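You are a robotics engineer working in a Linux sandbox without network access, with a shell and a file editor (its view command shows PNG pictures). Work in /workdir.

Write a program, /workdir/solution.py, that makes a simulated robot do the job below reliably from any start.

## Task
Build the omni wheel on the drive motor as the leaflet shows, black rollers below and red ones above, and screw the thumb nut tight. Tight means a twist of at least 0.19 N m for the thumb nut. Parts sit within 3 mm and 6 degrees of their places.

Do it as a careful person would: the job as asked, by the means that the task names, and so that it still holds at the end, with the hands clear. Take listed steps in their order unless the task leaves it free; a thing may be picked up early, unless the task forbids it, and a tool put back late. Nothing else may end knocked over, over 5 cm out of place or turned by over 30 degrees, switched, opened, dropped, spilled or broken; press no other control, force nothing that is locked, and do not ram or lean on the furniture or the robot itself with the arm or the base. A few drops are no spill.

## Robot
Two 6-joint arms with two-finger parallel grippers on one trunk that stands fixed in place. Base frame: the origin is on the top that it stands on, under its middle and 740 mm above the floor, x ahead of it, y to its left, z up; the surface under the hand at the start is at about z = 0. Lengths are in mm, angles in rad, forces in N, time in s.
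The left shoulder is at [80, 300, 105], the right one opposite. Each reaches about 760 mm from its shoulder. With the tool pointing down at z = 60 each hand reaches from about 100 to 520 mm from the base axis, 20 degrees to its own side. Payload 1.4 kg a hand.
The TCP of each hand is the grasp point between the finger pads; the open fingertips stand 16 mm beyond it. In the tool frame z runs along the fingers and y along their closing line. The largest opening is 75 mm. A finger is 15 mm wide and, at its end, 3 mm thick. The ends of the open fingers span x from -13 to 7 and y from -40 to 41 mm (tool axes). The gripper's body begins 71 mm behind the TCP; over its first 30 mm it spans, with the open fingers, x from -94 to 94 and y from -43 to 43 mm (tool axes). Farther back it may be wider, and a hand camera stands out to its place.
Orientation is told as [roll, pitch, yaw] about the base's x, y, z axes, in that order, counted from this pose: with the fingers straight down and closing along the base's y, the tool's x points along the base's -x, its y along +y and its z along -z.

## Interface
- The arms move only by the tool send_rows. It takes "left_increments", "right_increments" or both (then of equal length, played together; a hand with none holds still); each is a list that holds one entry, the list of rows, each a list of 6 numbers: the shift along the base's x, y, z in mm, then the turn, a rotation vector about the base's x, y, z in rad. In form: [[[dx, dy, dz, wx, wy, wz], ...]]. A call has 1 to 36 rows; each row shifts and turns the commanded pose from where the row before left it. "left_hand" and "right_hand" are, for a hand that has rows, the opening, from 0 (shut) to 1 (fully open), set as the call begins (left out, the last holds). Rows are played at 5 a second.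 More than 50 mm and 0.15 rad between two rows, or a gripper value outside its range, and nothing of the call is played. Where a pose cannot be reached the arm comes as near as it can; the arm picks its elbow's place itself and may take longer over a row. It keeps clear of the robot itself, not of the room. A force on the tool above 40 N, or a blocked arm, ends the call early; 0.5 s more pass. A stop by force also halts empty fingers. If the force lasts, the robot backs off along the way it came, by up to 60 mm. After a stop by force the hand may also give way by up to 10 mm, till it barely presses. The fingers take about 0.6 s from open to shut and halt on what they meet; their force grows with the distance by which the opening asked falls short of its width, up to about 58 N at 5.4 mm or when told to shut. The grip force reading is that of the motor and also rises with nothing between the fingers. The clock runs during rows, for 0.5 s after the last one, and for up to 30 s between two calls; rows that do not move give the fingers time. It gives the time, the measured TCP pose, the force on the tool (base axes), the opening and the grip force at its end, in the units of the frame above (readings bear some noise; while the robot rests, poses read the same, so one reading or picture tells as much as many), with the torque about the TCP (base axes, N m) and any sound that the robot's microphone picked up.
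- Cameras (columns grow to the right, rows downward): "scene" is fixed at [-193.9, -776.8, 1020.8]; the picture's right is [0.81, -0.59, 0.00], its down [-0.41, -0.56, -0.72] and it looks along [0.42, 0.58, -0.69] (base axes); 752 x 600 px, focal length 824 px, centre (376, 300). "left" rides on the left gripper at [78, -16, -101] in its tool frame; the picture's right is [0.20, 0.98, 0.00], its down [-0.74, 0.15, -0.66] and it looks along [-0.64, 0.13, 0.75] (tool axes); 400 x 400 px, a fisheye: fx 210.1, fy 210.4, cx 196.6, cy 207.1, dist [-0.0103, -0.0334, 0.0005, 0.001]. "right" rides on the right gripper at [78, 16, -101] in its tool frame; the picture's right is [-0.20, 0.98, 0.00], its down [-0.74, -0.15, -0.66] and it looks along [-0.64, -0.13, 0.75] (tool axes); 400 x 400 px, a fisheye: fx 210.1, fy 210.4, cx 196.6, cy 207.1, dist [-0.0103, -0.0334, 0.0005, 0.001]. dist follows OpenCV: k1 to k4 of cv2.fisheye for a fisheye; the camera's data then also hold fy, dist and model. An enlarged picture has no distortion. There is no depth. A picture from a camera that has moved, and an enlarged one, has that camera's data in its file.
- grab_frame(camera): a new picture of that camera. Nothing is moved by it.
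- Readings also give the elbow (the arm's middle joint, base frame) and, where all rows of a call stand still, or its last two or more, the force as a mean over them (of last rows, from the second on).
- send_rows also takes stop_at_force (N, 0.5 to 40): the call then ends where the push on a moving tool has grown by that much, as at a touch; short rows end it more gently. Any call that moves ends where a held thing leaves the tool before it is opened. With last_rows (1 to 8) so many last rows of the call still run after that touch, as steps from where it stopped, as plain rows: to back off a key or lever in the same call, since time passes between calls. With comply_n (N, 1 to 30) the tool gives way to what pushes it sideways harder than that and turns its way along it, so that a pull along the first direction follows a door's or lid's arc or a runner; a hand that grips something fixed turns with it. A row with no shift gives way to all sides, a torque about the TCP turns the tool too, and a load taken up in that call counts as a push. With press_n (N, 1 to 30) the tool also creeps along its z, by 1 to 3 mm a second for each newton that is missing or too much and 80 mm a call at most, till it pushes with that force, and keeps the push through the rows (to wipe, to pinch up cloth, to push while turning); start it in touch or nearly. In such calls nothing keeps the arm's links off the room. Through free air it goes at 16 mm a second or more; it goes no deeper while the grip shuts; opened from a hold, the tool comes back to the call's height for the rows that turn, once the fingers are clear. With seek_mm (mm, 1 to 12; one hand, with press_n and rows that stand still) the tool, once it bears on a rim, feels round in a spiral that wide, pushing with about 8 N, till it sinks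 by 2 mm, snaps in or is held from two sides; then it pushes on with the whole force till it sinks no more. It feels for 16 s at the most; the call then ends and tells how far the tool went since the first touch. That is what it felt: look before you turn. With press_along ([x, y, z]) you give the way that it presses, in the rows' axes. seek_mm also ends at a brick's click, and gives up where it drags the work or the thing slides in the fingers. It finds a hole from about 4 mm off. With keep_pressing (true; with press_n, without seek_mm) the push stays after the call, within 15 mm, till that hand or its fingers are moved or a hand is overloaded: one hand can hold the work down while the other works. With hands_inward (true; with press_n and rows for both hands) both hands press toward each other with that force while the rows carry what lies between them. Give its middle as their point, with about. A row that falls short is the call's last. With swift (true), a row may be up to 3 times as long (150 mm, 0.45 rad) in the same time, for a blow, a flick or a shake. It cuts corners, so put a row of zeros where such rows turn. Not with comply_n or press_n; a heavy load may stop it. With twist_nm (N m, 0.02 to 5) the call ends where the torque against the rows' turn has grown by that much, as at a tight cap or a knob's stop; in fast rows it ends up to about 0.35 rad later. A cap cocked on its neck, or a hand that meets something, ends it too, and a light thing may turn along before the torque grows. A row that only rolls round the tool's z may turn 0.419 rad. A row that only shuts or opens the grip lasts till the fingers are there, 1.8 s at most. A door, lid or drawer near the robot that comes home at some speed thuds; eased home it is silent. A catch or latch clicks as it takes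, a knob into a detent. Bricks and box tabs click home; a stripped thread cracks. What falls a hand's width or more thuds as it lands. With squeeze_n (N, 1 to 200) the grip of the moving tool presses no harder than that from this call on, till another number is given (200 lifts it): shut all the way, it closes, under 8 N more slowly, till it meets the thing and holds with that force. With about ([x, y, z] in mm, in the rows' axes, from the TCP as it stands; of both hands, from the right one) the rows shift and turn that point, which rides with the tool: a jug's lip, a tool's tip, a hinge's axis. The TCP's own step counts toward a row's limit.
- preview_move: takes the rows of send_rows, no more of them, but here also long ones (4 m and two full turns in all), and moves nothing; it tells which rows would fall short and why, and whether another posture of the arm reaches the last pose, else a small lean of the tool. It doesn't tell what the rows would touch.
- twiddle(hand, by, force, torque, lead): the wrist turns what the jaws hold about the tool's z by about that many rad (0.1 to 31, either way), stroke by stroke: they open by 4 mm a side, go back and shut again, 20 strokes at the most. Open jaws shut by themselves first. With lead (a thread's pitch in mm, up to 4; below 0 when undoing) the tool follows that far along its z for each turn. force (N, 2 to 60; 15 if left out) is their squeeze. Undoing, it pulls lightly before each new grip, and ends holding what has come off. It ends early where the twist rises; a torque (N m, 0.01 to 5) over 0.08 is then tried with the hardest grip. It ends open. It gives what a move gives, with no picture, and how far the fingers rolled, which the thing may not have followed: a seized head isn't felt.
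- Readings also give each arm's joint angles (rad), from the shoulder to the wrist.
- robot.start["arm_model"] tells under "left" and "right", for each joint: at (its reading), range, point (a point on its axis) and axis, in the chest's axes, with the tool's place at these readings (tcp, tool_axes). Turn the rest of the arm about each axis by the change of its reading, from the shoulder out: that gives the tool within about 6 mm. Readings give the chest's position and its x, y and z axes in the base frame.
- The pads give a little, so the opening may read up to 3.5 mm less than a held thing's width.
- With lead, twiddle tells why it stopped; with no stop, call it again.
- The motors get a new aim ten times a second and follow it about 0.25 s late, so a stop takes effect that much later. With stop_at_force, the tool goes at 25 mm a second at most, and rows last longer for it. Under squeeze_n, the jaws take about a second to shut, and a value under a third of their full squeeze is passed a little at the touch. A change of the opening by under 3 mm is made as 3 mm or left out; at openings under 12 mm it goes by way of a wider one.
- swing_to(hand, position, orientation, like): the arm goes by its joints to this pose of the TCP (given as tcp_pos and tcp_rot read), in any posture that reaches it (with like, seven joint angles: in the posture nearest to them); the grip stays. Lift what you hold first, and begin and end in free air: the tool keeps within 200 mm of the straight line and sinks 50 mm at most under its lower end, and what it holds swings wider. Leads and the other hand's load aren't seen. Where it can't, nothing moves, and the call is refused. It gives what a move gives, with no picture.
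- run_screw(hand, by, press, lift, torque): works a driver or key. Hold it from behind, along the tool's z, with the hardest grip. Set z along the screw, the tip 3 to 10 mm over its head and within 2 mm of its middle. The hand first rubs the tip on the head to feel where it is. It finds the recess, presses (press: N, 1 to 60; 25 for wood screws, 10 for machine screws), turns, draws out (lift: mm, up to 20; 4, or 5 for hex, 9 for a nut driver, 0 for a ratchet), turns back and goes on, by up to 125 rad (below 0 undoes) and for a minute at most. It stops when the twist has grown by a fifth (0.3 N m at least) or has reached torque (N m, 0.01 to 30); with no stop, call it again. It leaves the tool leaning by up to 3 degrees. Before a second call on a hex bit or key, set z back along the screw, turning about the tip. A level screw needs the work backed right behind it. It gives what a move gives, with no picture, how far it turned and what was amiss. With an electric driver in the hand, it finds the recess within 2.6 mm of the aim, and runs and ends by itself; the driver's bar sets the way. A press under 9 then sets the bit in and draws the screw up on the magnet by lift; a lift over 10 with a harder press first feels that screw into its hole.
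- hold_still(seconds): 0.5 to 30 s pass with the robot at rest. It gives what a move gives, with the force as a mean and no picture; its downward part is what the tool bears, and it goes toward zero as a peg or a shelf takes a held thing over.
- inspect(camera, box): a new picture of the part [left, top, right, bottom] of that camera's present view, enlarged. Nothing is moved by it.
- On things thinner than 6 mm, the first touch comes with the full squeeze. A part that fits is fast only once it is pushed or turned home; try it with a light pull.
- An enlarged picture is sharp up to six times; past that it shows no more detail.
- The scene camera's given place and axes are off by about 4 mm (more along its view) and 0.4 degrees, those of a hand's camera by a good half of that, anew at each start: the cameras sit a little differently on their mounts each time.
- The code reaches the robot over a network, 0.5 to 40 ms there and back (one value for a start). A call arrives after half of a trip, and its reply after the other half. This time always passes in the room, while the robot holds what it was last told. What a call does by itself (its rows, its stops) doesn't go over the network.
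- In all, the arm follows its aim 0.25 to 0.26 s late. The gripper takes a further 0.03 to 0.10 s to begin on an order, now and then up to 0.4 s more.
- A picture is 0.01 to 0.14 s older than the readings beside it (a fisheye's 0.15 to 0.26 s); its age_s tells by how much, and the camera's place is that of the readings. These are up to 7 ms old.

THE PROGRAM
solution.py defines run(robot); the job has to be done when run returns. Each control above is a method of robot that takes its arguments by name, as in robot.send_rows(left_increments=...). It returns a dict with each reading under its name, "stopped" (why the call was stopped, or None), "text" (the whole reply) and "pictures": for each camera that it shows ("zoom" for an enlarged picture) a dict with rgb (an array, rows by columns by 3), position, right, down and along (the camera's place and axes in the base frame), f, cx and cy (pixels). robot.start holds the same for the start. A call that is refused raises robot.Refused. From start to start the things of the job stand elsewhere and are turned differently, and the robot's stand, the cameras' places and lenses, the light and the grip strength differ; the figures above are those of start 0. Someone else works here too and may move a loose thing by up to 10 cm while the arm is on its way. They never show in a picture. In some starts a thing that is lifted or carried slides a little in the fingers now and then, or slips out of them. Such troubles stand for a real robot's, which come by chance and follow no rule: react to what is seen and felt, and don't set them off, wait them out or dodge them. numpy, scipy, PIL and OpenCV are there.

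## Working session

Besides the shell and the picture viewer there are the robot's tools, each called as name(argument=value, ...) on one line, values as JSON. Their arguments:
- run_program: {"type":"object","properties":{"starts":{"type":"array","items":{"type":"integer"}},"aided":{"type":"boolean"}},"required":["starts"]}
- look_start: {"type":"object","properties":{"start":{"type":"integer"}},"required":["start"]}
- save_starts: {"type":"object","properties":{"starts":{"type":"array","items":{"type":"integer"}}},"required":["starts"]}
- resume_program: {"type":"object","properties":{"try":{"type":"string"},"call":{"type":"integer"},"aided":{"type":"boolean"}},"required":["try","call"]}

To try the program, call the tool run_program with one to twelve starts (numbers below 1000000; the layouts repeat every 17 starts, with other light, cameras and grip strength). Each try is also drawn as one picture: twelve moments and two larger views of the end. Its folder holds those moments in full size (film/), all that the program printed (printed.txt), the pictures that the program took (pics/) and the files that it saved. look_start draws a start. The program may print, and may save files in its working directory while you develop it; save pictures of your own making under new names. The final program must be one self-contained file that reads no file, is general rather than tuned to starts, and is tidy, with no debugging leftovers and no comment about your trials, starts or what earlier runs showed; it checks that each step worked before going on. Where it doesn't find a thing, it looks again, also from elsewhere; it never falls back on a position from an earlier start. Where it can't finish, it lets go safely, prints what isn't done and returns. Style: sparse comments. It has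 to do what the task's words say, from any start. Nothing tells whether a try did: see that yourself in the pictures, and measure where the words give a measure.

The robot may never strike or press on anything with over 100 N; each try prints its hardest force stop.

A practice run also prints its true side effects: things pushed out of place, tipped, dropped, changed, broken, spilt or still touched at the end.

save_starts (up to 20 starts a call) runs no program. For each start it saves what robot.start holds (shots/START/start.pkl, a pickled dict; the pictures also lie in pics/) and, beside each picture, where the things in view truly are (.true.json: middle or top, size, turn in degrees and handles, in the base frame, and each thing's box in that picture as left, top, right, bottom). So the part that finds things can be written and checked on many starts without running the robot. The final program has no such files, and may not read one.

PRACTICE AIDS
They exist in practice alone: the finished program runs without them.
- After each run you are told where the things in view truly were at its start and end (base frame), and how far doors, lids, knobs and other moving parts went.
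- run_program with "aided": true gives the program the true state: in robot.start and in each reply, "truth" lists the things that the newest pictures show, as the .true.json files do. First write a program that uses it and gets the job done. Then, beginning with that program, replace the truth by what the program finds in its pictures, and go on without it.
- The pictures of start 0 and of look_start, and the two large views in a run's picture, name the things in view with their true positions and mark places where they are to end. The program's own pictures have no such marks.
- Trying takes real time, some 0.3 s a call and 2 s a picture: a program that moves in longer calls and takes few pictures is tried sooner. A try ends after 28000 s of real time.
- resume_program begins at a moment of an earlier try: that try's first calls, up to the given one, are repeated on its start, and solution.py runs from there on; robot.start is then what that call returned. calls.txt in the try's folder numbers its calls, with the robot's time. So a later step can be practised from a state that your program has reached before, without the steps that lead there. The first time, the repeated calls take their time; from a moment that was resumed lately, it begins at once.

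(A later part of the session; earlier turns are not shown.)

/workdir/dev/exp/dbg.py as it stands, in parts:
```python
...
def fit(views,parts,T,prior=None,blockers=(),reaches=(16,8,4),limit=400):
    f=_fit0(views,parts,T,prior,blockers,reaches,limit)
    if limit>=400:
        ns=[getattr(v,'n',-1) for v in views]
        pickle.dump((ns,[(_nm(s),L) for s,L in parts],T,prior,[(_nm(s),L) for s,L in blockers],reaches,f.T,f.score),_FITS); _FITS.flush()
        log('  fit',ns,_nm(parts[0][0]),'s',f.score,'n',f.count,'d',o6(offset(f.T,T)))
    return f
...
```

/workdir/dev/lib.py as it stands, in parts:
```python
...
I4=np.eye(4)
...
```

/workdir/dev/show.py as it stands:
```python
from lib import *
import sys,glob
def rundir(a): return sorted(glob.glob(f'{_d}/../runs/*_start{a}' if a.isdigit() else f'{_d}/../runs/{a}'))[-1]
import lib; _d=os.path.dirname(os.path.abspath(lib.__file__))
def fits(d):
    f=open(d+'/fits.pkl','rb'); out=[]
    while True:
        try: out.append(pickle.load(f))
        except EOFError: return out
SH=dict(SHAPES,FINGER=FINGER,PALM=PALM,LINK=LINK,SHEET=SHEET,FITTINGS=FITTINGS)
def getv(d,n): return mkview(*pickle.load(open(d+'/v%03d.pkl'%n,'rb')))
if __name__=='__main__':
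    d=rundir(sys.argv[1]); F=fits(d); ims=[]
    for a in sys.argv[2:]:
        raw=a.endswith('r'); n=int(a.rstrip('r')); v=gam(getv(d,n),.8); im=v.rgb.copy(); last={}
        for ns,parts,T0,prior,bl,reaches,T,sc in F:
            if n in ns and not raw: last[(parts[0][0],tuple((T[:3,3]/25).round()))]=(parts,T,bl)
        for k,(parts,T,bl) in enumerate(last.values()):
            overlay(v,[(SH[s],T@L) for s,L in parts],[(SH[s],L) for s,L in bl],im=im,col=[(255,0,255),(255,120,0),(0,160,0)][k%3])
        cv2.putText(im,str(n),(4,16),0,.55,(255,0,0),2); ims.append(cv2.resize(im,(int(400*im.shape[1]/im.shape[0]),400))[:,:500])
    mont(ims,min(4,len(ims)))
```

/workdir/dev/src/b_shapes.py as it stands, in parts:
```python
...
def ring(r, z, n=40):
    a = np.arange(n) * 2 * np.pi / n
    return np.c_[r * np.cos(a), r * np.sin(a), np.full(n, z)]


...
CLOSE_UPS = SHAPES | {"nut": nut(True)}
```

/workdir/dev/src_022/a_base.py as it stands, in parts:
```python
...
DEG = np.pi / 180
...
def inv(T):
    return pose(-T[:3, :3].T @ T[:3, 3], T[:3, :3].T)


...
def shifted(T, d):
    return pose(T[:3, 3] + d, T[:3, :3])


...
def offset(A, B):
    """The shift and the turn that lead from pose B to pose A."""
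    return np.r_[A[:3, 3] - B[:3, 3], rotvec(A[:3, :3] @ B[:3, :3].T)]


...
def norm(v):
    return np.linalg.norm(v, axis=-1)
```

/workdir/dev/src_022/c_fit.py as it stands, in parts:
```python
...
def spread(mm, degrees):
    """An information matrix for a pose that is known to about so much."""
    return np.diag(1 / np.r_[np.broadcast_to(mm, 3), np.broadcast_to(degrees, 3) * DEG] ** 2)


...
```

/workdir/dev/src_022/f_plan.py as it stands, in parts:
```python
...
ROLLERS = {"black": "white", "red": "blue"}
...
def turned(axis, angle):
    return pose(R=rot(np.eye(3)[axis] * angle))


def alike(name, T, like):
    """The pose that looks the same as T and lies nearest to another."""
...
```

```bash
cd /workdir/runs; grep -v "^  mv" 023_start112/log.txt | grep -v "  fit" | grep -v "^twist\|^stroke\|^search\|^seat\|^doubts" | cut -c1-200 | head -150
```

```text
leaflet [(np.float64(0.03), array([ 759., -152.]), -178), (np.float64(0.08), array([670., -48.]), -29), (np.float64(0.82), array([ 450., -384.]), -179)]
SURVEY 6s motor [478.7  51.7] 102.50 ('leaflet', array([ 450., -384.,    0.]), -179) ('rack', array([ 206., -109.,    0.]), 14) ('white', array([ 413., -179.,   -1.]), 41) ('black', array([ 180., -193
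ADD white call 26 t 36.40 cpu 12.74
PLAN white 2.37 left pitch 35.00 [-6.2  0.  23. ] [ 0.  0. 80.]
spot white 0.62 660 [  3.5 -11.6   9.4  -2.   -1.2   1.2]
pick 20 [  5.9  -8.6 -32.8  -1.2  -1.    1.5]
pick 0 [ -0.2  -2.4 -15.6  -0.5  -0.6  -0.1]
pick 0 [-0.8 -2.2  5.2 -0.4 -0.4 -0.1]
pick 0 [-0.6 -1.4  4.5 -0.2 -0.4 -0.5]
pick 0 [ 0.1 -0.6  4.2  0.  -0.6 -0.3]
pick 0 [-4.   4.6 -7.1  1.5  0.4 -0.4]
SETBACK the hand does not get to the white
SURVEY 5s motor [478.7  51.7] 102.50 ('leaflet', array([ 450., -384.,    0.]), -179) ('rack', array([ 206., -109.,    0.]), 14) ('white', array([ 413., -179.,   -1.]), 41) ('black', array([ 180., -193
ADD white call 59 t 80.80 cpu 22.87
PLAN white 3.94 left pitch 35.00 [-6.2  0.  23. ] [ 0.  0. 80.]
spot white 0.62 666 [  3.4 -11.8   9.4  -2.1  -1.3   1.2]
pick 20 [  1.7  -7.2 -38.7  -0.9  -0.4   1.6]
pick 0 [-3.  -2.9 -2.  -1.2 -0.9 -0.1]
pick 0 [-1.8 -1.7 -2.1 -0.7 -1.5 -0.5]
pick 0 [-0.1 -0.4 -1.7 -0.3 -2.  -0.5]
gap 31.60 56.70
held [-0.3  0.3  1.7 -1.4  1.3  0.5] 31.60
spot motor 0.74 401 [14.9 -8.4  3.2 -0.5 -2.   0.5]
line 13 above 33.03 miss [ 8.3 -7.5] turn [-0.3 -1.   1.2]
line 13 above 14.03 miss [-1.  -1.1] turn [ 0.1 -0.1 -0. ]
line 13 above 13.51 miss [ 1.8 -1.5] turn [ 0.3 -0.7 -0. ]
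line 13 above 15.37 miss [ 0.7 -0.8] turn [ 0.3 -0.6 -0. ]
line 10 above 32.37 miss [-0.2 -0.1] turn [-0.9 -2.3 -0. ]
line 10 above 7.50 miss [-0.9 -0.2] turn [ 0.4 -0.  -0.1]
plate left 33.83 [-1.6 -0.2 33.8  0.6  0.5  0. ] read 143.20 [-6.8, 5.1, -6.8]
plate left 0.65 [ 0.1 -0.1  0.7  0.5  0.2 -0.8] read 109.80 [-2.2, 3.6, -2.1]
LIES white [-0.2 -0.6 -0.2  0.1  0.2 -1. ] 0.61 z 79.84 yaw 104.58
ADD black call 98 t 127.50 cpu 29.84
PLAN black 3.77 left pitch 40.00 [-3.   0.   6.4] [ -0.8 -46.   88.5]
spot rack 0.84 534 [  2.1 -12.6   6.4  -2.2  -1.    0.5]
pick 20 [  5.   -8.  -31.   -1.6  -1.3   1. ]
pick 0 [ -1.6   2.4 -20.8   0.2   0.5  -0.1]
pick 0 [-1.3  1.9 -0.7  0.3  0.4 -0.2]
pick 0 [-1.   2.2 -0.6  0.3  0.4 -0.1]
pick 0 [ 0.3 -0.5  0.3 -0.3 -0.1 -0.1]
gap 25.80 21.70
held [-0.2 -0.6 -0.1  0.1  0.1 -0.2] 25.80
spot motor 0.73 579 [-3.2 -3.   3.  -0.7 -1.1  1.4]
line 42 above 96.37 miss [-5.6  0.8] turn [-1.7 -0.4  1. ]
line 42 above 38.29 miss [ 2.4 -1.1] turn [-0.1 -0.  -0.3]
line 19.50 above 38.29 miss [ 2.4 -1.1] turn [-0.1 -0.  -0.3]
line 19.50 above 15.26 miss [ 2.5 -0.8] turn [-0.  -0.   0.2]
line 19.50 above 16.51 miss [-0.5  0.4] turn [0.3 0.1 0. ]
line 19.50 above 15.56 miss [0.1 0.2] turn [0.3 0.1 0. ]
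roller left 0.00 [0.  0.2 0.5 0.4 0.3 0. ] read 98.30 [-5.2, 1.1, -4.6]
LIES black [-0.7  0.2  0.1 -0.  -0.3 -0.1] 0.81 z 88.57 yaw 103.77
ADD black call 136 t 176.30 cpu 36.69
PLAN black 1.86 right pitch 25.00 [-6.   0.   8.2] [-46.    0.6  88.5]
spot rack 0.79 570 [-1.8 14.9  2.5  0.4  0.5  1.8]
pick 20 [ -0.7  12.6 -28.5   0.9  -0.8   1.2]
pick 0 [  1.6  -0.4 -20.8   0.   -0.5  -0.2]
pick 0 [ 2.   0.9  0.9 -0.1 -0.4 -0.1]
pick 0 [ 0.3  0.5  0.4 -0.2  0.2 -0. ]
gap 25.60 20.80
held [-0.2  0.6 -0.5  0.2 -0.3  0.2] 25.60
spot motor 0.68 578 [-0.4  6.   1.5  0.4 -1.1  0.8]
line 42 above 97.71 miss [-6.9  7.6] turn [ 0.8 -3.1  1.8]
line 42 above 46.09 miss [ 1.6 -1.9] turn [ 0.3 -1.  -1.9]
line 19.50 above 46.09 miss [ 1.6 -1.9] turn [ 0.3 -1.  -1.9]
line 19.50 above 18.19 miss [0.4 0.5] turn [-0.3  1.3 -0.6]
line 19.50 above 18.00 miss [-1.2 -0.6] turn [-0.4  1.5 -0.2]
line 19.50 above 17.30 miss [-1.9 -0.7] turn [-0.7  2.6 -0.2]
line 19.50 above 16.76 miss [-0.7 -0.4] turn [-0.7  2.9  0.1]
spot motor 0.55 500 [ 6.8  3.4  3.2  1.9 -4.8 -0.4]
roller left 0.00 [ 3.   0.5 13.1 -0.4 -1.4  0.1] read 115.10 [-4.8, -4.2, -0.6]
spot motor 0.53 513 [ 9.9  3.5  3.8  1.4 -4.2  0.1]
line 19.50 above 12.00 miss [-1.8 -0.7] turn [-0.3  1.4 -0.3]
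line 19.50 above 13.58 miss [-2.5 -1.3] turn [-1.1  4.2  0. ]
line 19.50 above 23.73 miss [-2.   0.4] turn [-0.2  1.  -1.7]
line 19.50 above 22.84 miss [0.3 0.5] turn [-0.1  0.4  0.4]
spot motor 0.58 515 [ 5.1  3.3  3.4  2.  -4.2  0.2]
roller left 0.00 [ 1.7 -0.5 10.   0.1  2.3 -1.9] read 114.60 [-6.3, -4.5, -0.9]
line 19.50 above 12.17 miss [-1.5  0.1] turn [-0.3  1.   1.2]
line 19.50 above 12.83 miss [0.9 1.2] turn [-0.2  1.  -0.1]
line 19.50 above 15.87 miss [-0.6  0.8] turn [-0.3  1.3 -0.4]
line 19.50 above 21.89 miss [-1.8  0.3] turn [-0.5  2.2 -0.1]
line 19.50 above 20.88 miss [-0.4  0.2] turn [-0.5  2.3  0.1]
roller left 0.00 [ 1.4  0.4 10.3 -0.3 -2.  -0.1] read 116.70 [-0.8, -0.6, -0.1]
line 19.50 above 23.65 miss [-1.3  0.2] turn [-0.5  2.2  0.1]
line 19.50 above 19.40 miss [-0.2 -0.1] turn [-0.5  2.  -0.2]
spot motor 0.58 483 [ 9.3  3.5  4.   2.  -4.5 -0.8]
roller left 0.00 [ 1.9  0.4  7.2  0.9  1.2 -0.3] read 116.10 [-1.2, 0.1, 1.7]
line 19.50 above 20.33 miss [-0.3  0.4] turn [-0.5  1.8  0.8]
spot motor 0.59 485 [ 8.4  3.7  3.9  1.9 -4.4  0.2]
roller left 0.00 [ 2.   0.3  7.2  1.   0.9 -0.4] read 115.90 [-6.3, -4.1, -2.0]
line 19.50 above 21.73 miss [-1.1  0.2] turn [-0.5  1.9  0.6]
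line 19.50 above 21.71 miss [-0.5 -0.3] turn [-0.7  2.6  0. ]
line 19.50 above 21.63 miss [-0.8 -0.4] turn [-0.7  2.9  0.1]
line 19.50 above 21.88 miss [-1.   1.1] turn [ 0.3 -1.1  0.3]
line 19.50 above 21.79 miss [-0.9  0.5] turn [ 0.2 -0.8 -0. ]
line 19.50 above 22.56 miss [1.8 1.3] turn [ 0.4 -1.7  0.1]
line 19.50 above 19.65 miss [-0.9 -0.4] turn [ 0.1 -0.5 -0.1]
roller left 0.00 [ 3.2  0.8 11.3  3.2 -0.3  0.1] read 120.10 [-5.5, -3.6, -2.2]
line 19.50 above 20.75 miss [-3.3 -2.1] turn [ 0.1 -0.2  0.3]
line 19.50 above 19.94 miss [-0.1 -0.3] turn [ 0.2 -0.8  0.6]
spot motor 0.59 491 [ 6.9  4.5  4.4  2.2 -4.3 -0. ]
roller left 0.00 [ 3.3  1.8  5.7  1.1  4.4 -0.3] read 115.00 [0.5, 0.5, 2.1]
SETBACK the black roller does not go in
SURVEY 5s motor [477.5  47.7] 104.40 ('leaflet', array([ 450., -384.,    0.]), -179) ('rack', array([ 205., -108.,    0.]), 14) ('black', array([ 180., -192.,   22.]), 14) ('black', array([231., -25.,
ADD black call 279 t 332.30 cpu 91.26
spot motor 0.68 576 [12.6 11.4  3.9  1.7 -1.5  0.1]
line 42 above 99.87 miss [ 9.8 11.6] turn [-1.1 -0.3  3.5]
line 42 above 41.00 miss [1.1 2.6] turn [0.7 0.2 0.1]
line 19.50 above 41.00 miss [1.1 2.6] turn [0.7 0.2 0.1]
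line 19.50 above 19.27 miss [ 1.  -0.1] turn [ 0.1  0.  -0.2]
line 19.50 above 19.77 miss [ 0.7 -0.3] turn [-0.1 -0.   0. ]
line 19.50 above 19.96 miss [0.1 0.1] turn [ 0.1  0.  -0.1]
roller left 0.00 [-0.4  0.2 -0.  -1.5 -0.3  0.3] read 104.30 [-4.6, -3.4, -3.6]
LIES black [ 0.7 -0.  -0.5 -0.  -0.3  0.2] 0.83 z 87.96 yaw 104.57
ADD black call 305 t 361.70 cpu 94.32
PLAN black 1.15 right pitch 25.00 [-6.   0.   8.2] [-46.    0.   88.5]
spot rack 0.84 518 [ 3.9 -1.   3.   0.   0.2  1.9]
pick 20 [  2.4  -4.5 -34.6  -1.3   0.1   1.6]
pick 0 [  1.3  -0.3 -18.6   0.2   0.1  -0.3]
pick 0 [ 0.2 -0.3  2.1 -0.1 -0.5 -0. ]
pick 0 [-0.1 -1.  -0.3 -0.6 -0.2 -0.1]
gap 25.80 21.10
held [0.6 0.2 0.1 0.5 0.2 0. ] 25.80
spot motor 0.68 552 [ 1.9 -5.8  1.1  0.8 -2.7 -0.3]
line 42 above 95.65 miss [-5.4 -5.7] turn [ 0.6 -2.5  0.2]
line 42 above 44.35 miss [-1.8 -0.7] turn [-0.1  0.5  0.3]
line 19.50 above 44.35 miss [-1.8 -0.7] turn [-0.1  0.5  0.3]
line 19.50 above 21.54 miss [0.8 0.2] turn [ 0.  -0.1  0.5]
line 19.50 above 21.94 miss [1.4 1.1] turn [ 0.1 -0.5 -0.5]
line 19.50 above 22.33 miss [1.1 0.5] turn [ 0.2 -0.6 -0.1]
line 19.50 above 23.05 miss [-1.2 -0.8] turn [ 0.  -0.   0.1]
line 19.50 above 22.11 miss [1.  0.8] turn [ 0.1 -0.5 -0.2]
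line 19.50 above 22.56 miss [-1.2 -0.7] turn [-0.1  0.3  0.5]
spot motor 0.54 467 [ 4.7  1.8  1.5  0.9 -2.5  0.6]
roller left 0.00 [-0.2  0.5 10.1 -0.9  0.2 -0.3] read 108.20 [-1.5, -1.5, 1.0]
line 19.50 above 16.65 miss [-0.8 -0.5] turn [-0.2  0.6  1.5]
line 19.50 above 15.95 miss [-1.7 -0.5] turn [-0.3  1.1  1. ]
line 19.50 above 18.81 miss [-0.8 -0.8] turn [-0.5  1.7  0.4]
line 19.50 above 18.15 miss [0.4 0.4] turn [-0.4  1.3 -0.1]
spot motor 0.60 450 [ 5.3  2.1  3.4  2.2 -4.5 -0.1]
roller left 1.00 [ 3.1  0.6  3.1 -2.7  1.6  1.1] read 104.00 [0.4, 0.7, 1.4]
line 19.50 above 17.97 miss [-1.1 -0.7] turn [-0.5  2.1 -0.2]
line 19.50 above 18.00 miss [-0.8 -0.9] turn [-0.5  2.   0.1]
line 19.50 above 17.43 miss [-0.3 -0.3] turn [-0.4  1.6  0.2]
roller left 1.00 [ 3.6  0.7  5.1 -3.3 -1.   1.1] read 105.10 [2.8, 2.3, 1.9]
line 19.50 above 21.87 miss [-1.5 -0.9] turn [-0.5  2.1 -1.1]
line 19.50 above 21.41 miss [-2.5 -0.5] turn [-0.4  1.6  0.7]
line 19.50 above 19.79 miss [-0.9 -0.5] turn [-0.3  1.2  0.1]
line 19.50 above 17.87 miss [3.  1.8] turn [-0.1  0.6 -0.2]
line 19.50 above 19.87 miss [-1.  -1.1] turn [-0.3  1.   0.1]
```

```bash
cd /workdir/runs; grep -v "^  mv" 023_start112/log.txt | awk '/ADD black call 136/{f=1} f' | sed -n 18,75p | cut -c1-170
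```

```text
  fit [89] motor s 0.68 n 578 d [-0.  -0.   0.1 -0.   0.  -0. ]
spot motor 0.68 578 [-0.4  6.   1.5  0.4 -1.1  0.8]
  fit [90, 91] black s 0.44 n 302 d [ 1.4 -0.2 -1.1 -0.2  1.6 -0.9]
  fit [92] black s 0.45 n 169 d [ 1.   0.1 -1.5 -0.4  2.5 -0.2]
  fit [90, 91] motor s 0.69 n 549 d [-0.2  0.1  0.6 -0.2  0.3  0.1]
  fit [90, 91] white s 0.66 n 550 d [ 0.  -0.1  0.1 -0.2 -0.2 -0.1]
line 42 above 97.71 miss [-6.9  7.6] turn [ 0.8 -3.1  1.8]
  fit [93, 94] black s 0.45 n 291 d [ 0.2  0.7 -0.5 -0.3  1.3  1.5]
  fit [93, 94] motor s 0.62 n 650 d [ 1.  -0.8 -0.1  0.1  0.2 -0.2]
  fit [93, 94] white s 0.59 n 628 d [-0.  -0.   0.  -0.1 -0.  -0. ]
line 42 above 46.09 miss [ 1.6 -1.9] turn [ 0.3 -1.  -1.9]
line 19.50 above 46.09 miss [ 1.6 -1.9] turn [ 0.3 -1.  -1.9]
  fit [95, 96] black s 0.48 n 321 d [ 1.   0.3 -0.6  0.2 -1.1  0.3]
  fit [95, 96] motor s 0.62 n 583 d [-0.7  0.9 -0.   0.1  0.1  0.1]
  fit [95, 96] white s 0.57 n 542 d [-0. -0.  0. -0.  0.  0.]
line 19.50 above 18.19 miss [0.4 0.5] turn [-0.3  1.3 -0.6]
  fit [97, 98] black s 0.50 n 326 d [ 0.8  0.1 -0.5  1.   0.   0.2]
  fit [97, 98] motor s 0.62 n 611 d [-0.3 -0.3  0.2  0.  -0.  -0. ]
  fit [97, 98] white s 0.60 n 545 d [-0.  -0.1  0.  -0.   0.  -0. ]
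line 19.50 above 18.00 miss [-1.2 -0.6] turn [-0.4  1.5 -0.2]
  fit [99, 100] black s 0.51 n 321 d [ 0.9  0.2 -0.5  0.4 -1.   0. ]
  fit [99, 100] motor s 0.62 n 592 d [-0.3  0.3 -0.1  0.  -0.1  0.1]
  fit [99, 100] white s 0.58 n 542 d [-0.  -0.   0.  -0.1  0.   0. ]
line 19.50 above 17.30 miss [-1.9 -0.7] turn [-0.7  2.6 -0.2]
  fit [101, 102] black s 0.55 n 323 d [-0.1  0.  -0.2  0.2 -0.6 -0.1]
  fit [101, 102] motor s 0.60 n 591 d [-0.3  0.3 -0.1  0.1 -0.  -0.3]
  fit [101, 102] white s 0.56 n 546 d [ 0.  -0.  -0.   0.1  0.1  0. ]
line 19.50 above 16.76 miss [-0.7 -0.4] turn [-0.7  2.9  0.1]
  fit [103, 104] black s 0.52 n 323 d [ 0.7  0.1 -0.   0.2 -1.3  0.2]
  fit [103, 104] motor s 0.35 n 598 d [-0.   0.6  0.5 -0.4  0.4  0. ]
  fit [105] motor s 0.54 n 500 d [ 0.1  0.  -0.2  0.  -0.   0.2]
  fit [105] motor s 0.55 n 498 d [ 0.1  0.1 -0.1 -0.   0.  -0.1]
  fit [105] motor s 0.48 n 503 d [-1.5 -0.8  1.6  0.5 -0.8  0.5]
  fit [105] motor s 0.47 n 504 d [-1.  -0.6  0.3  0.5 -0.8 -0.2]
  fit [105] motor s 0.55 n 500 d [ 0.4  0.2 -0.4 -0.1  0.2 -0.1]
  fit [105] motor s 0.55 n 500 d [-0. -0.  0.  0. -0.  0.]
  fit [105] motor s 0.55 n 499 d [-0.  -0.  -0.2  0.1 -0.1  0.2]
  fit [105] motor s 0.55 n 499 d [ 0.1  0.1 -0.1 -0.   0.  -0.1]
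  fit [105] motor s 0.26 n 546 d [-1.2 -0.1  0.7  0.4  0.1  0.7]
  fit [105] motor s 0.26 n 548 d [-0.8 -0.4  0.9  0.6  0.1  0.3]
  fit [105] motor s 0.22 n 483 d [-0.2 -0.2 -0.2 -0.1  0.7 -0.1]
  fit [105] motor s 0.21 n 482 d [-0.5 -0.3  0.4  0.   0.4  0.1]
spot motor 0.55 500 [ 6.8  3.4  3.2  1.9 -4.8 -0.4]
  fit [103, 104] white s 0.31 n 548 d [-0.4  0.2  0.5  0.6  0.2  0.2]
roller left 0.00 [ 3.   0.5 13.1 -0.4 -1.4  0.1] read 115.10 [-4.8, -4.2, -0.6]
  fit [106, 107] black s 0.56 n 324 d [ 0.6  0.1 -0.3  0.7 -0.5  0.2]
  fit [106, 107] motor s 0.34 n 590 d [ 0.4 -0.2  1.2 -0.5  1.7 -0.6]
  fit [108] motor s 0.53 n 516 d [ 0.1  0.1 -0.1  0.   0.   0.3]
  fit [108] motor s 0.53 n 514 d [-0.  -0.1  0.   0.  -0.  -0. ]
  fit [108] motor s 0.48 n 504 d [-0.9 -0.6  0.8  0.4 -0.5  0.2]
  fit [108] motor s 0.47 n 507 d [-0.4 -0.2  0.2  0.2 -0.3  0.1]
  fit [108] motor s 0.53 n 512 d [ 0.9  0.4 -0.6 -0.3  0.4 -0.1]
  fit [108] motor s 0.53 n 513 d [-0.  -0.   0.1 -0.  -0.  -0. ]
  fit [108] motor s 0.53 n 516 d [-0.1 -0.1  0.2  0.  -0.   0.2]
  fit [108] motor s 0.53 n 512 d [ 0.   0.  -0.1 -0.  -0.   0. ]
  fit [108] motor s 0.23 n 539 d [-0.7 -0.1  0.1  0.3 -0.6 -0.3]
  fit [108] motor s 0.23 n 542 d [-0.4 -0.2  0.2  0.   0.   0. ]
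  fit [108] motor s 0.29 n 450 d [ 0.6  0.7 -0.2 -0.4 -0.1  0.8]
```

```bash
cd /workdir/dev; python3 show.py 023_start112 90 91 101 102 103r 104r 104 105
```

```text
(no output)
```

View /tmp/m.png

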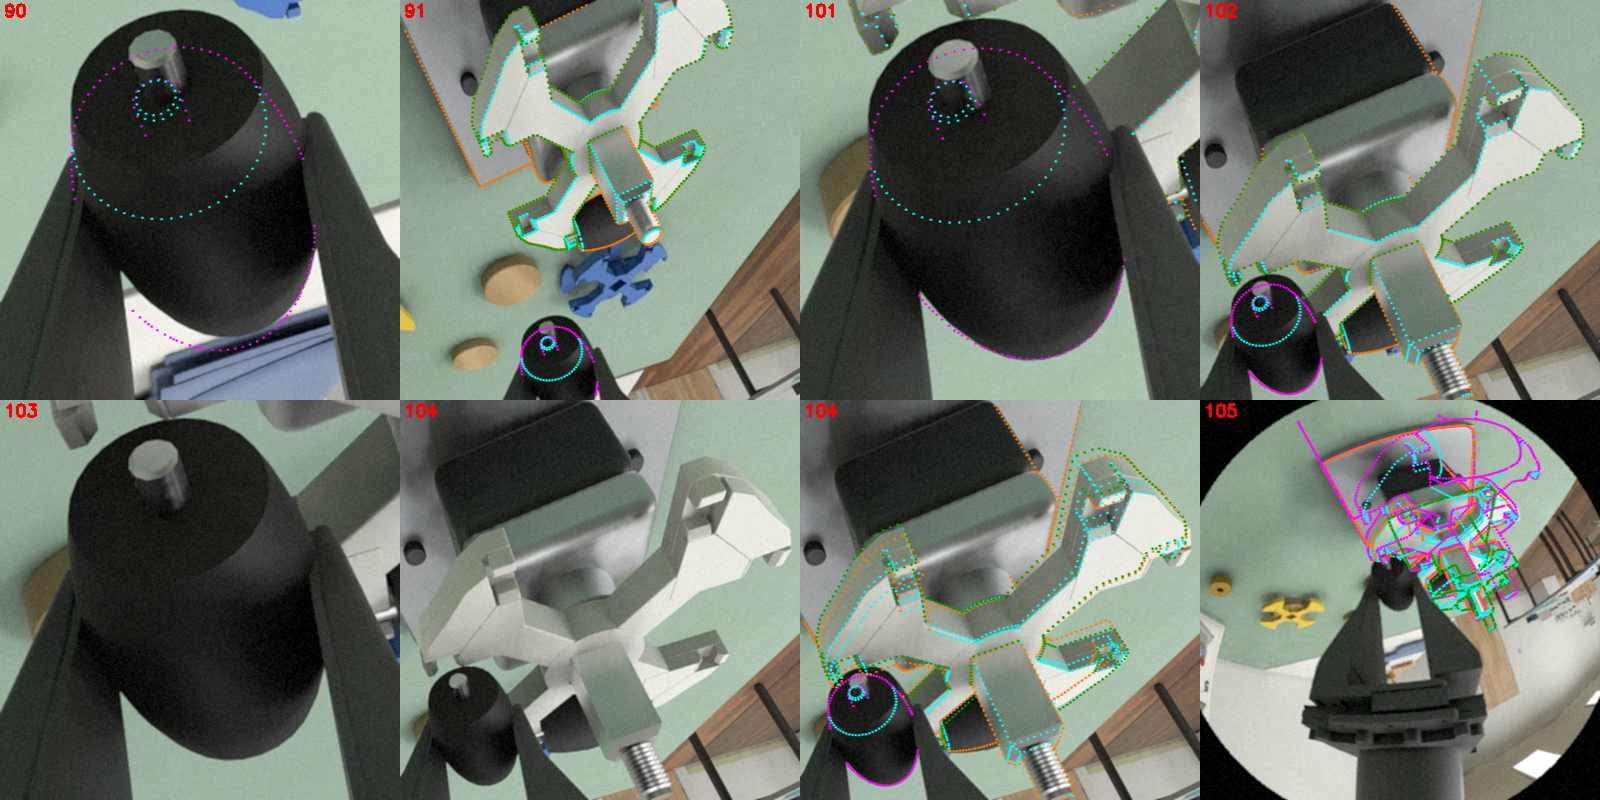

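```bash
cd /workdir/runs; grep -v "^  mv" 023_start112/log.txt | awk '/ADD black call 305/{f=1} f' | grep "black s\|SETBACK\|ADD\|roller left\|held" | awk '{ if ($1=="fit") printf "%s:%s ", $2, ($4=="black"?$6:$5); else print "\n" $0}' | cut -c1-260 | head -90
```

```text
ADD black call 305 t 361.70 cpu 94.32
[195]:0.82 [196]:0.79 [197]:0.76 [198]:0.78 [199]:0.81 
held [0.6 0.2 0.1 0.5 0.2 0. ] 25.80
[201,:0.45 [203,:0.48 [205,:0.46 [207,:0.49 [209,:0.47 [211,:0.50 [213,:0.47 [215,:0.50 [217,:0.56 
roller left 0.00 [-0.2  0.5 10.1 -0.9  0.2 -0.3] read 108.20 [-1.5, -1.5, 1.0]
[220,:0.51 [222,:0.52 [224,:0.53 [226,:0.52 [228,:0.60 
roller left 1.00 [ 3.1  0.6  3.1 -2.7  1.6  1.1] read 104.00 [0.4, 0.7, 1.4]
[231,:0.53 [233,:0.56 [235,:0.52 [237,:0.65 
roller left 1.00 [ 3.6  0.7  5.1 -3.3 -1.   1.1] read 105.10 [2.8, 2.3, 1.9]
[239,:0.55 [241,:0.52 [243,:0.54 [245,:0.54 [247,:0.50 [249,:0.57 [251,:0.57 
roller left 1.00 [ 2.2  0.6 12.9 -2.8  1.3 -0.7] read 114.40 [-3.7, -1.7, 0.4]
[254,:0.58 [256,:0.55 [258,:0.58 
roller left 1.00 [ 3.3  1.2 12.8 -3.5  2.   0.3] read 114.10 [-6.0, -4.3, 0.5]
[261,:0.58 [263,:0.57 [265,:0.59 
roller left 1.00 [ 5.3  1.9 12.  -3.4  3.1  0.6] read 114.20 [-3.6, -1.3, 0.4]
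[268,:0.58 [270,:0.59 [272,:0.55 [274,:0.54 [276,:0.54 
roller left 1.00 [ 3.6  1.2 12.4 -3.8  3.3  1.2] read 114.30 [-4.1, -2.8, 0.9]
[279,:0.55 
SETBACK the black roller does not go in
[282]:0.81 [282]:0.16 [282]:0.16 [282]:0.19 [282]:0.15 [282]:0.21 [282]:0.15 [282]:0.20 
ADD black call 453 t 516.40 cpu 151.15
[294,:0.51 [296,:0.52 [298,:0.52 [300,:0.53 
roller left 0.00 [ 3.8  2.2 12.9 -2.2  2.9  1.2] read 113.70 [-2.1, -2.3, 0.5]
[303,:0.52 [305,:0.53 [307,:0.52 [309,:0.54 [311,:0.52 [313,:0.57 
roller left 0.00 [ 4.2  2.2 12.  -2.3  3.1  0.7] read 113.70 [-0.5, -0.2, 3.3]
[316,:0.53 [318,:0.54 [320,:0.51 [322,:0.56 
roller left 0.00 [ 4.8  2.6 11.6 -2.4  3.2  1.9] read 113.30 [-5.6, -2.8, -0.5]
[325,:0.53 [327,:0.51 [329,:0.53 [331,:0.50 [333,:0.52 [335,:0.54 
roller left 0.00 [ 4.5  2.5 11.4 -2.4  3.8  1.9] read 113.30 [-3.9, -1.8, -0.6]
[338,:0.50 [340,:0.52 [342,:0.54 [344,:0.49 [346,:0.58 
roller left 0.00 [ 4.7  2.5 12.5 -2.6  0.7  3.1] read 113.80 [-1.3, -2.2, 3.0]
[349,:0.52 [351,:0.52 [353,:0.53 [355,:0.52 [357,:0.55 
roller left 0.00 [ 5.2  2.1 12.2 -3.9  1.2  2. ] read 114.00 [-4.5, -2.9, 0.6]
[360,:0.50 [362,:0.54 [364,:0.55 [366,:0.51 [368,:0.57 
roller left 0.00 [ 5.2  3.1 11.9 -3.9  1.1  2.6] read 114.20 [0.1, 0.0, 1.5]
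[371,:0.52 
SETBACK the black roller does not go in
[374]:0.80 [374]:0.17 [374]:0.16 [374]:0.19 [374]:0.14 [374]:0.21 [374]:0.15 [374]:0.20 
ADD black call 579 t 520.00 cpu 210.59
[379,:0.51 [381,:0.51 [383,:0.53 [385,:0.52 [387,:0.53 [389,:0.54 
roller left 0.00 [ 2.6  2.  12.8 -2.1  2.8  3.6] read 113.50 [-5.4, -2.1, -0.1]
[392,:0.53 [394,:0.54 [396,:0.51 [398,:0.54 
roller left 0.00 [ 4.2  2.3 12.4 -1.7  2.6  3. ] read 113.10 [-6.2, -2.7, -0.8]
[401,:0.50 [404,:0.53 [406,:0.54 [408,:0.54 [410,:0.53 [412,:0.52 [414,:0.52 
roller left 0.00 [ 2.6  2.4 13.5 -1.6  1.6  4.4] read 113.00 [-8.4, -3.7, -1.3]
[417,:0.53 [419,:0.50 [421,:0.52 [423,:0.50 [425,:0.50 
roller left 0.00 [ 3.2  1.8 13.3 -1.6  3.   2.9] read 113.00 [-2.1, -0.7, 1.1]
[428,:0.53 [430,:0.51 [432,:0.52 [434,:0.50 [436,:0.52 
roller left 0.00 [ 1.9  1.7 13.2 -1.2  3.3  2.9] read 112.90 [-4.6, -1.4, 0.4]
[439,:0.50 [441,:0.49 [443,:0.51 
roller left 0.00 [ 3.   2.1 13.1 -1.6  2.5  3.3] read 112.90 [-2.1, -2.1, 0.8]
[446,:0.50 [448,:0.50 [450,:0.52 [452,:0.51 [454,:0.53 
roller left 0.00 [ 4.6  2.8 12.7 -1.8  2.6  3.2] read 112.80 [-4.8, -2.5, -1.1]
[457,:0.50 
SETBACK the black roller does not go in
[460]:0.80 [460]:0.16 [460]:0.16 [460]:0.19 [460]:0.15 [460]:0.21 [460]:0.15 [460]:0.21 
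ADD black call 705 t 520.00 cpu 279.47
[465,:0.54 [467,:0.52 [469,:0.51 [471,:0.49 [473,:0.51 [475,:0.51 [477,:0.51 
roller left 0.00 [ 2.5  2.1 14.1 -1.6  1.5  2.9] read 113.10 [-6.5, -2.7, 0.1]
[480,:0.49 [482,:0.50 [484,:0.52 [486,:0.53 [488,:0.49 
roller left 0.00 [ 2.4  1.7 13.8 -1.3  2.1  2.9] read 113.30 [-7.5, -4.1, -1.1]
[491,:0.51 [493,:0.50 [495,:0.50 [497,:0.51 
roller left 0.00 [ 1.5  1.5 14.5 -1.6  2.6  2.8] read 113.40 [-9.3, -4.0, -2.5]
[500,:0.51 [502,:0.50 [504,:0.49 
roller left 0.00 [ 3.1  2.  13.9 -1.6  2.   2.8] read 113.20 [-4.6, -2.5, 0.8]
[507,:0.49 [510,:0.49 [512,:0.54 [514,:0.54 [516,:0.50 [518,:0.53 
roller left 0.00 [ 1.4  1.2 13.9 -1.2  2.1  2.8] read 113.70 [-1.8, -0.9, 1.0]
[521,:0.51 [524,:0.53 [526,:0.49 [528,:0.52 [530,:0.53 
roller left 0.00 [ 2.8  2.  14.  -2.   2.   2.7] read 113.40 [-1.5, -0.9, 1.8]
[533,:0.50 [535,:0.50 [537,:0.53 [539,:0.49 [541,:0.52 
roller left 0.00 [ 2.2  1.9 14.1 -2.   1.6  3.5] read 113.10 [-2.7, -1.7, 1.8]
[544,:0.52 
SETBACK the black roller does not go in
[547]:0.80 [547]:0.16 [547]:0.16 [547]:0.19 [547]:0.14 [547]:0.21 [547]:0.15 [547]:0.20 
ADD black call 832 t 520.00 cpu 353.94
[552,:0.51 [554,:0.53 [556,:0.50 [558,:0.52 [560,:0.51 [562,:0.49 [564,:0.50 
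roller left 0.00 [ 3.4  2.6 13.9 -1.2  1.4  4.2] read 113.00 [-2.6, -1.6, 1.7]
[567,:0.50 [569,:0.53 [571,:0.49 [573,:0.52 [575,:0.52 [577,:0.50 
roller left 0.00 [ 2.6  2.1 13.7 -0.7  2.2  2.7] read 112.90 [-3.3, -2.5, 1.6]
[580,:0.51 [582,:0.52 [584,:0.53 [586,:0.53 [588,:0.49 [590,:0.51 
roller left 0.00 [ 0.9  2.  15.7 -3.4  1.9 -0.2] read 113.00 [-5.3, -1.9, 0.2]
[592,:0.51 [594,:0.51 [596,:0.52 [598,:0.52 [600,:0.49 [602,:0.51 
roller left -0.25 [ 1.2  1.1 14.4 -0.7  2.8  3.3] read 113.00 [-2.6, -1.2, 2.5]
[605,:0.53 [607,:0.51 [609,:0.49 [611,:0.51 [613,:0.50 [615,:0.51 [617,:0.52 
roller left -0.25 [ 2.1  2.2 16.1 -2.   0.2  3.9] read 114.20 [-0.9, -0.5, 1.9]
[620,:0.52 [622,:0.49 [624,:0.52 [626,:0.54 [628,:0.53 [630,:0.52 [632,:0.53 [634,:0.50 [636,:0.53 
roller left -0.25 [-0.2  1.4 13.9 -1.   3.9  1.6] read 113.10 [-3.8, -2.8, 1.4]
[639,:0.50 [641,:0.52 
roller left -1.50 [ 0.5  1.3 13.3 -0.9  4.   1.2] read 112.90 [-5.0, -3.0, 1.4]
```

```bash
cd /workdir/dev; cat > hs.py <<'E'
# scores of held-part fits (sight) and see fits, per run/part
from show import *
import glob,sys
for d in sorted(sum((glob.glob('/workdir/runs/%s_start*'%r) for r in sys.argv[1:]),[])):
    F=fits(d); by=collections.defaultdict(list)
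    for ns,parts,T0,prior,bl,reaches,T,sc in F:
        if len(parts)==1 and tuple(reaches)==(10,5,3): by[parts[0][0]].append(sc)
    print(d[-12:],' '.join('%s %d/%d/%d'%(n[:3],*(100*np.percentile(v,[0,10,50])).round()) for n,v in by.items()))
E
python3 hs.py 021 022 023
```

```text
/021_start54 whi 72/72/74 bla 76/80/82 blu 81/81/82 red 74/76/80 yel 80/81/86 nut 69/69/72
/021_start55 whi 65/65/67 bla 75/75/77 blu 81/81/81 red 63/68/71 yel 78/80/83 nut 68/68/70
/021_start56 whi 70/70/71 bla 78/79/80 blu 74/75/75 red 74/74/76 yel 75/76/81 nut 74/74/74
/021_start57 whi 58/59/61 bla 71/72/75 blu 77/77/78 red 72/73/75 yel 81/81/84 nut 75/75/77
/021_start59 whi 67/67/67 bla 68/72/77 blu 78/79/79 red 66/67/75 yel 79/79/83 nut 64/66/71
/021_start60 whi 67/67/68 bla 77/78/82 blu 80/80/81 red 72/74/81 yel 85/85/88 nut 75/76/77
/021_start61 whi 54/55/57 bla 72/73/74 blu 25/59/60 red 60/63/69 yel 31/43/49
/021_start62 whi 62/63/65 bla 67/70/77 blu 82/82/83 red 70/73/76 yel 86/86/89 nut 74/74/75
/021_start63 whi 67/68/70 bla 36/74/77 blu 80/80/80 red 39/64/76 yel 83/84/88 nut 74/74/75
/021_start64 whi 68/69/71 bla 80/81/82 blu 81/82/82 red 72/75/77 yel 81/83/88 nut 71/72/73
/021_start65 whi 71/71/71 bla 73/77/79 blu 82/82/82 red 70/71/76 yel 79/81/85 nut 76/76/77
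/021_start66 whi 63/65/68 bla 68/73/77 blu 74/74/78 red 76/77/78 yel 76/78/78 nut 74/74/75
022_start100 whi 65/66/68 bla 70/73/80 blu 75/76/77 red 75/78/80 yel 82/82/84 nut 70/73/75
/022_start66 whi 62/65/68 bla 69/70/78 blu 76/78/80 red 77/78/79 yel 84/86/87 nut 75/75/77
/022_start68 whi 73/73/74 bla 72/73/81 blu 81/82/83 red 70/73/75 yel 87/88/90 nut 76/76/77
/022_start69 whi 69/70/71 bla 71/73/77 blu 82/82/82 red 69/73/76 yel 83/84/88 nut 69/71/74
/022_start70 whi 67/68/70 bla 70/75/77 blu 81/81/82 red 70/73/79 yel 84/84/87 nut 72/72/74
/022_start72 whi 62/63/63 bla 75/79/81 blu 77/77/78 red 75/78/81 yel 79/81/85 nut 12/29/71
/022_start75 whi 68/69/71 bla 73/75/80 blu 80/81/81 red 67/69/76 yel 82/85/88 nut 70/70/74
/022_start77 whi 73/74/75 bla 29/76/80 blu 83/83/84 red 64/74/78 yel 84/86/91 nut 74/74/77
/022_start78 whi 42/43/46 bla 69/74/78 blu 67/67/69 red 72/72/75 yel 69/71/73 nut 63/64/67
/022_start83 whi 68/71/72 bla 32/79/83 blu 81/81/82 red 78/78/82 yel 82/82/85 nut 75/75/78
/022_start84 whi 63/63/65 bla 55/65/77 blu 74/74/75 red 62/69/76 yel 74/76/81 nut 75/76/77
/022_start95 whi 48/49/51 bla 73/74/75 blu 66/66/67 red 72/73/77 yel 73/78/80 nut 22/68/70
023_start101 whi 66/67/68 bla 44/55/79 blu 83/83/83 red 73/75/77 yel 82/82/88 nut 71/71/71
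023_start102 whi 68/68/70 bla 78/79/82 blu 81/82/82 red 72/75/78 yel 85/86/89 nut 68/69/72
023_start103 whi 56/57/58 bla 56/74/76 blu 80/80/80 red 67/67/72 yel 80/80/86 nut 65/66/67
023_start104 whi 67/68/71 bla 74/78/80 blu 85/85/86 red 73/74/78 yel 86/87/89 nut 67/67/69
023_start105 whi 72/72/73 bla 72/73/76 blu 82/83/83 red 71/72/74 yel 75/76/81 nut 60/62/64
023_start106 whi 73/73/74 bla 75/76/79 blu 84/84/84 red 31/78/80 yel 83/86/89 nut 69/70/71
023_start107 whi 70/70/71 bla 77/78/80 blu 81/82/82 red 20/73/76 yel 85/86/88 nut 60/63/68
023_start108 whi 60/60/61 bla 71/72/80 blu 80/80/82 red 73/75/81 yel 85/85/89 nut 70/70/72
023_start109 whi 72/72/74 bla 72/74/80 blu 83/84/84 red 72/74/76 yel 87/87/89 nut 67/67/68
023_start110 whi 67/67/68 bla 65/67/75 blu 81/81/81 red 63/67/72 yel 85/85/88 nut 56/58/61
023_start111 whi 64/66/68 bla 68/73/76 blu 76/77/77 red 16/72/75 yel 80/81/85 nut 56/60/67
023_start112 whi 49/50/52 bla 38/49/52
```

```bash
cd /workdir/dev; cat > hb.py <<'E'
# benchmark: recovery of a held part after a slide
from show import *
import glob,sys
rng=np.random.default_rng(1)
cases=[]
for d in sorted(sum((glob.glob('/workdir/runs/%s_start*'%r) for r in ('022','023')),[])):
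    if d.endswith('112'): continue
    by=collections.defaultdict(list)
    for f in fits(d):
        if len(f[1])==1 and tuple(f[5])==(10,5,3): by[f[1][0][0]].append(f)
    for n,v in by.items():
        med=np.median([f[7] for f in v]); v=[f for f in v if f[7]>=med-.02]
        for k in rng.choice(len(v),2 if n in ROLLERS else 1): cases.append((d,v[k]))
def slid(X,tool,step=4):
    pads=shifted(tool,12*tool[:3,2])
    S=[shifted(X,tool[:3,:3]@d[[0,2,1]]) for k in (1,2) for d in ring(step*k,0,6*k)]
    return S+[pads@turned(1,a*DEG)@inv(pads)@X for a in (-40,-25,-12,12,25,40)]
def A(views,parts,X,bl,tool,name): return fit(views,parts,X,(X,spread(2,3)),bl,(10,5,3))
def mkB(reach,limit,kn,step=4,which=slice(0,1),top=1):
    def B(views,parts,X,bl,tool,name):
        best=A(views,parts,X,bl,tool,name)
        if best.score<0.7:
            R=sorted((fit(views[which],parts,S,(S,kn),bl[:2],reach,limit) for S in slid(X,tool,step)),key=lambda f:-f.merit)[:top]
            for r in R:
                g=fit(views,parts,r.T,(r.T,kn),bl,(10,5,3))
                if g.score>best.score+.03: best=g
        return best
    return B
M={'A':A,'B':mkB((24,10,4),100,spread(4,6)),'C':mkB((20,6),80,spread(4,6),top=2),'D':mkB((10,5,3),100,spread(4,6),which=slice(1,2)),'E':mkB((32,14,5),100,spread(4,8),5)}
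res={k:collections.defaultdict(list) for k in M}; tm=collections.Counter()
part=int(sys.argv[1])
for i,(d,(ns,parts,T0,prior,bl,reaches,T,sc)) in enumerate(cases):
    name=parts[0][0]; x=rng.uniform(2,9)*ring(1,0,36)[rng.integers(36)][[0,2,1]]; a=rng.normal(0,6)*DEG
    if i%2!=part: continue
    views=[getv(d,n) for n in ns]; B=[(SH[s],L) for s,L in bl]; tool=bl[2][1]; P=[(CLOSE_UPS[name],I4)]
    T=fit(views,P,T,(T,spread(2,3)),B,(10,5,3)).T
    pads=shifted(tool,12*tool[:3,2]); X=shifted(pads@turned(1,a)@inv(pads)@T,tool[:3,:3]@x)
    for k,m in M.items():
        t=time.process_time(); f=m(views,P,X,B,tool,name); tm[k]+=time.process_time()-t
        e=offset(alike(name,f.T,T),T); ok=norm(e[:3])<1.2 and norm(e[3:])<2.5*DEG
        res[k][name].append((ok,f.score))
for k in M: print(k,'%.2fs'%(2*tm[k]/len(cases)),{n:'%d/%d bad>.45:%d'%(sum(o for o,_ in v),len(v),sum((not o) and s>.45 for o,s in v)) for n,v in res[k].items()})
E
export OMP_NUM_THREADS=1 OPENBLAS_NUM_THREADS=1; (timeout 560 python3 hb.py 0 > /tmp/h0 2>&1 & timeout 560 python3 hb.py 1 > /tmp/h1 2>&1; wait); cat /tmp/h0 /tmp/h1
```

```text
A 0.05s {'white': '6/23 bad>.45:0', 'black': '6/23 bad>.45:1', 'red': '3/23 bad>.45:2', 'yellow': '16/23 bad>.45:1'}
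B 0.34s {'white': '23/23 bad>.45:0', 'black': '22/23 bad>.45:1', 'red': '23/23 bad>.45:0', 'yellow': '23/23 bad>.45:0'}
C 0.28s {'white': '23/23 bad>.45:0', 'black': '22/23 bad>.45:1', 'red': '23/23 bad>.45:0', 'yellow': '23/23 bad>.45:0'}
D 0.31s {'white': '22/23 bad>.45:0', 'black': '22/23 bad>.45:1', 'red': '23/23 bad>.45:0', 'yellow': '23/23 bad>.45:0'}
E 0.36s {'white': '23/23 bad>.45:0', 'black': '22/23 bad>.45:1', 'red': '23/23 bad>.45:0', 'yellow': '23/23 bad>.45:0'}
A 0.06s {'black': '11/23 bad>.45:2', 'blue': '7/23 bad>.45:0', 'red': '6/23 bad>.45:7', 'nut': '1/23 bad>.45:4'}
B 0.36s {'black': '23/23 bad>.45:0', 'blue': '23/23 bad>.45:0', 'red': '23/23 bad>.45:0', 'nut': '21/23 bad>.45:2'}
C 0.31s {'black': '22/23 bad>.45:1', 'blue': '23/23 bad>.45:0', 'red': '22/23 bad>.45:1', 'nut': '21/23 bad>.45:2'}
D 0.33s {'black': '23/23 bad>.45:0', 'blue': '23/23 bad>.45:0', 'red': '23/23 bad>.45:0', 'nut': '19/23 bad>.45:4'}
E 0.38s {'black': '23/23 bad>.45:0', 'blue': '23/23 bad>.45:0', 'red': '23/23 bad>.45:0', 'nut': '21/23 bad>.45:2'}
```

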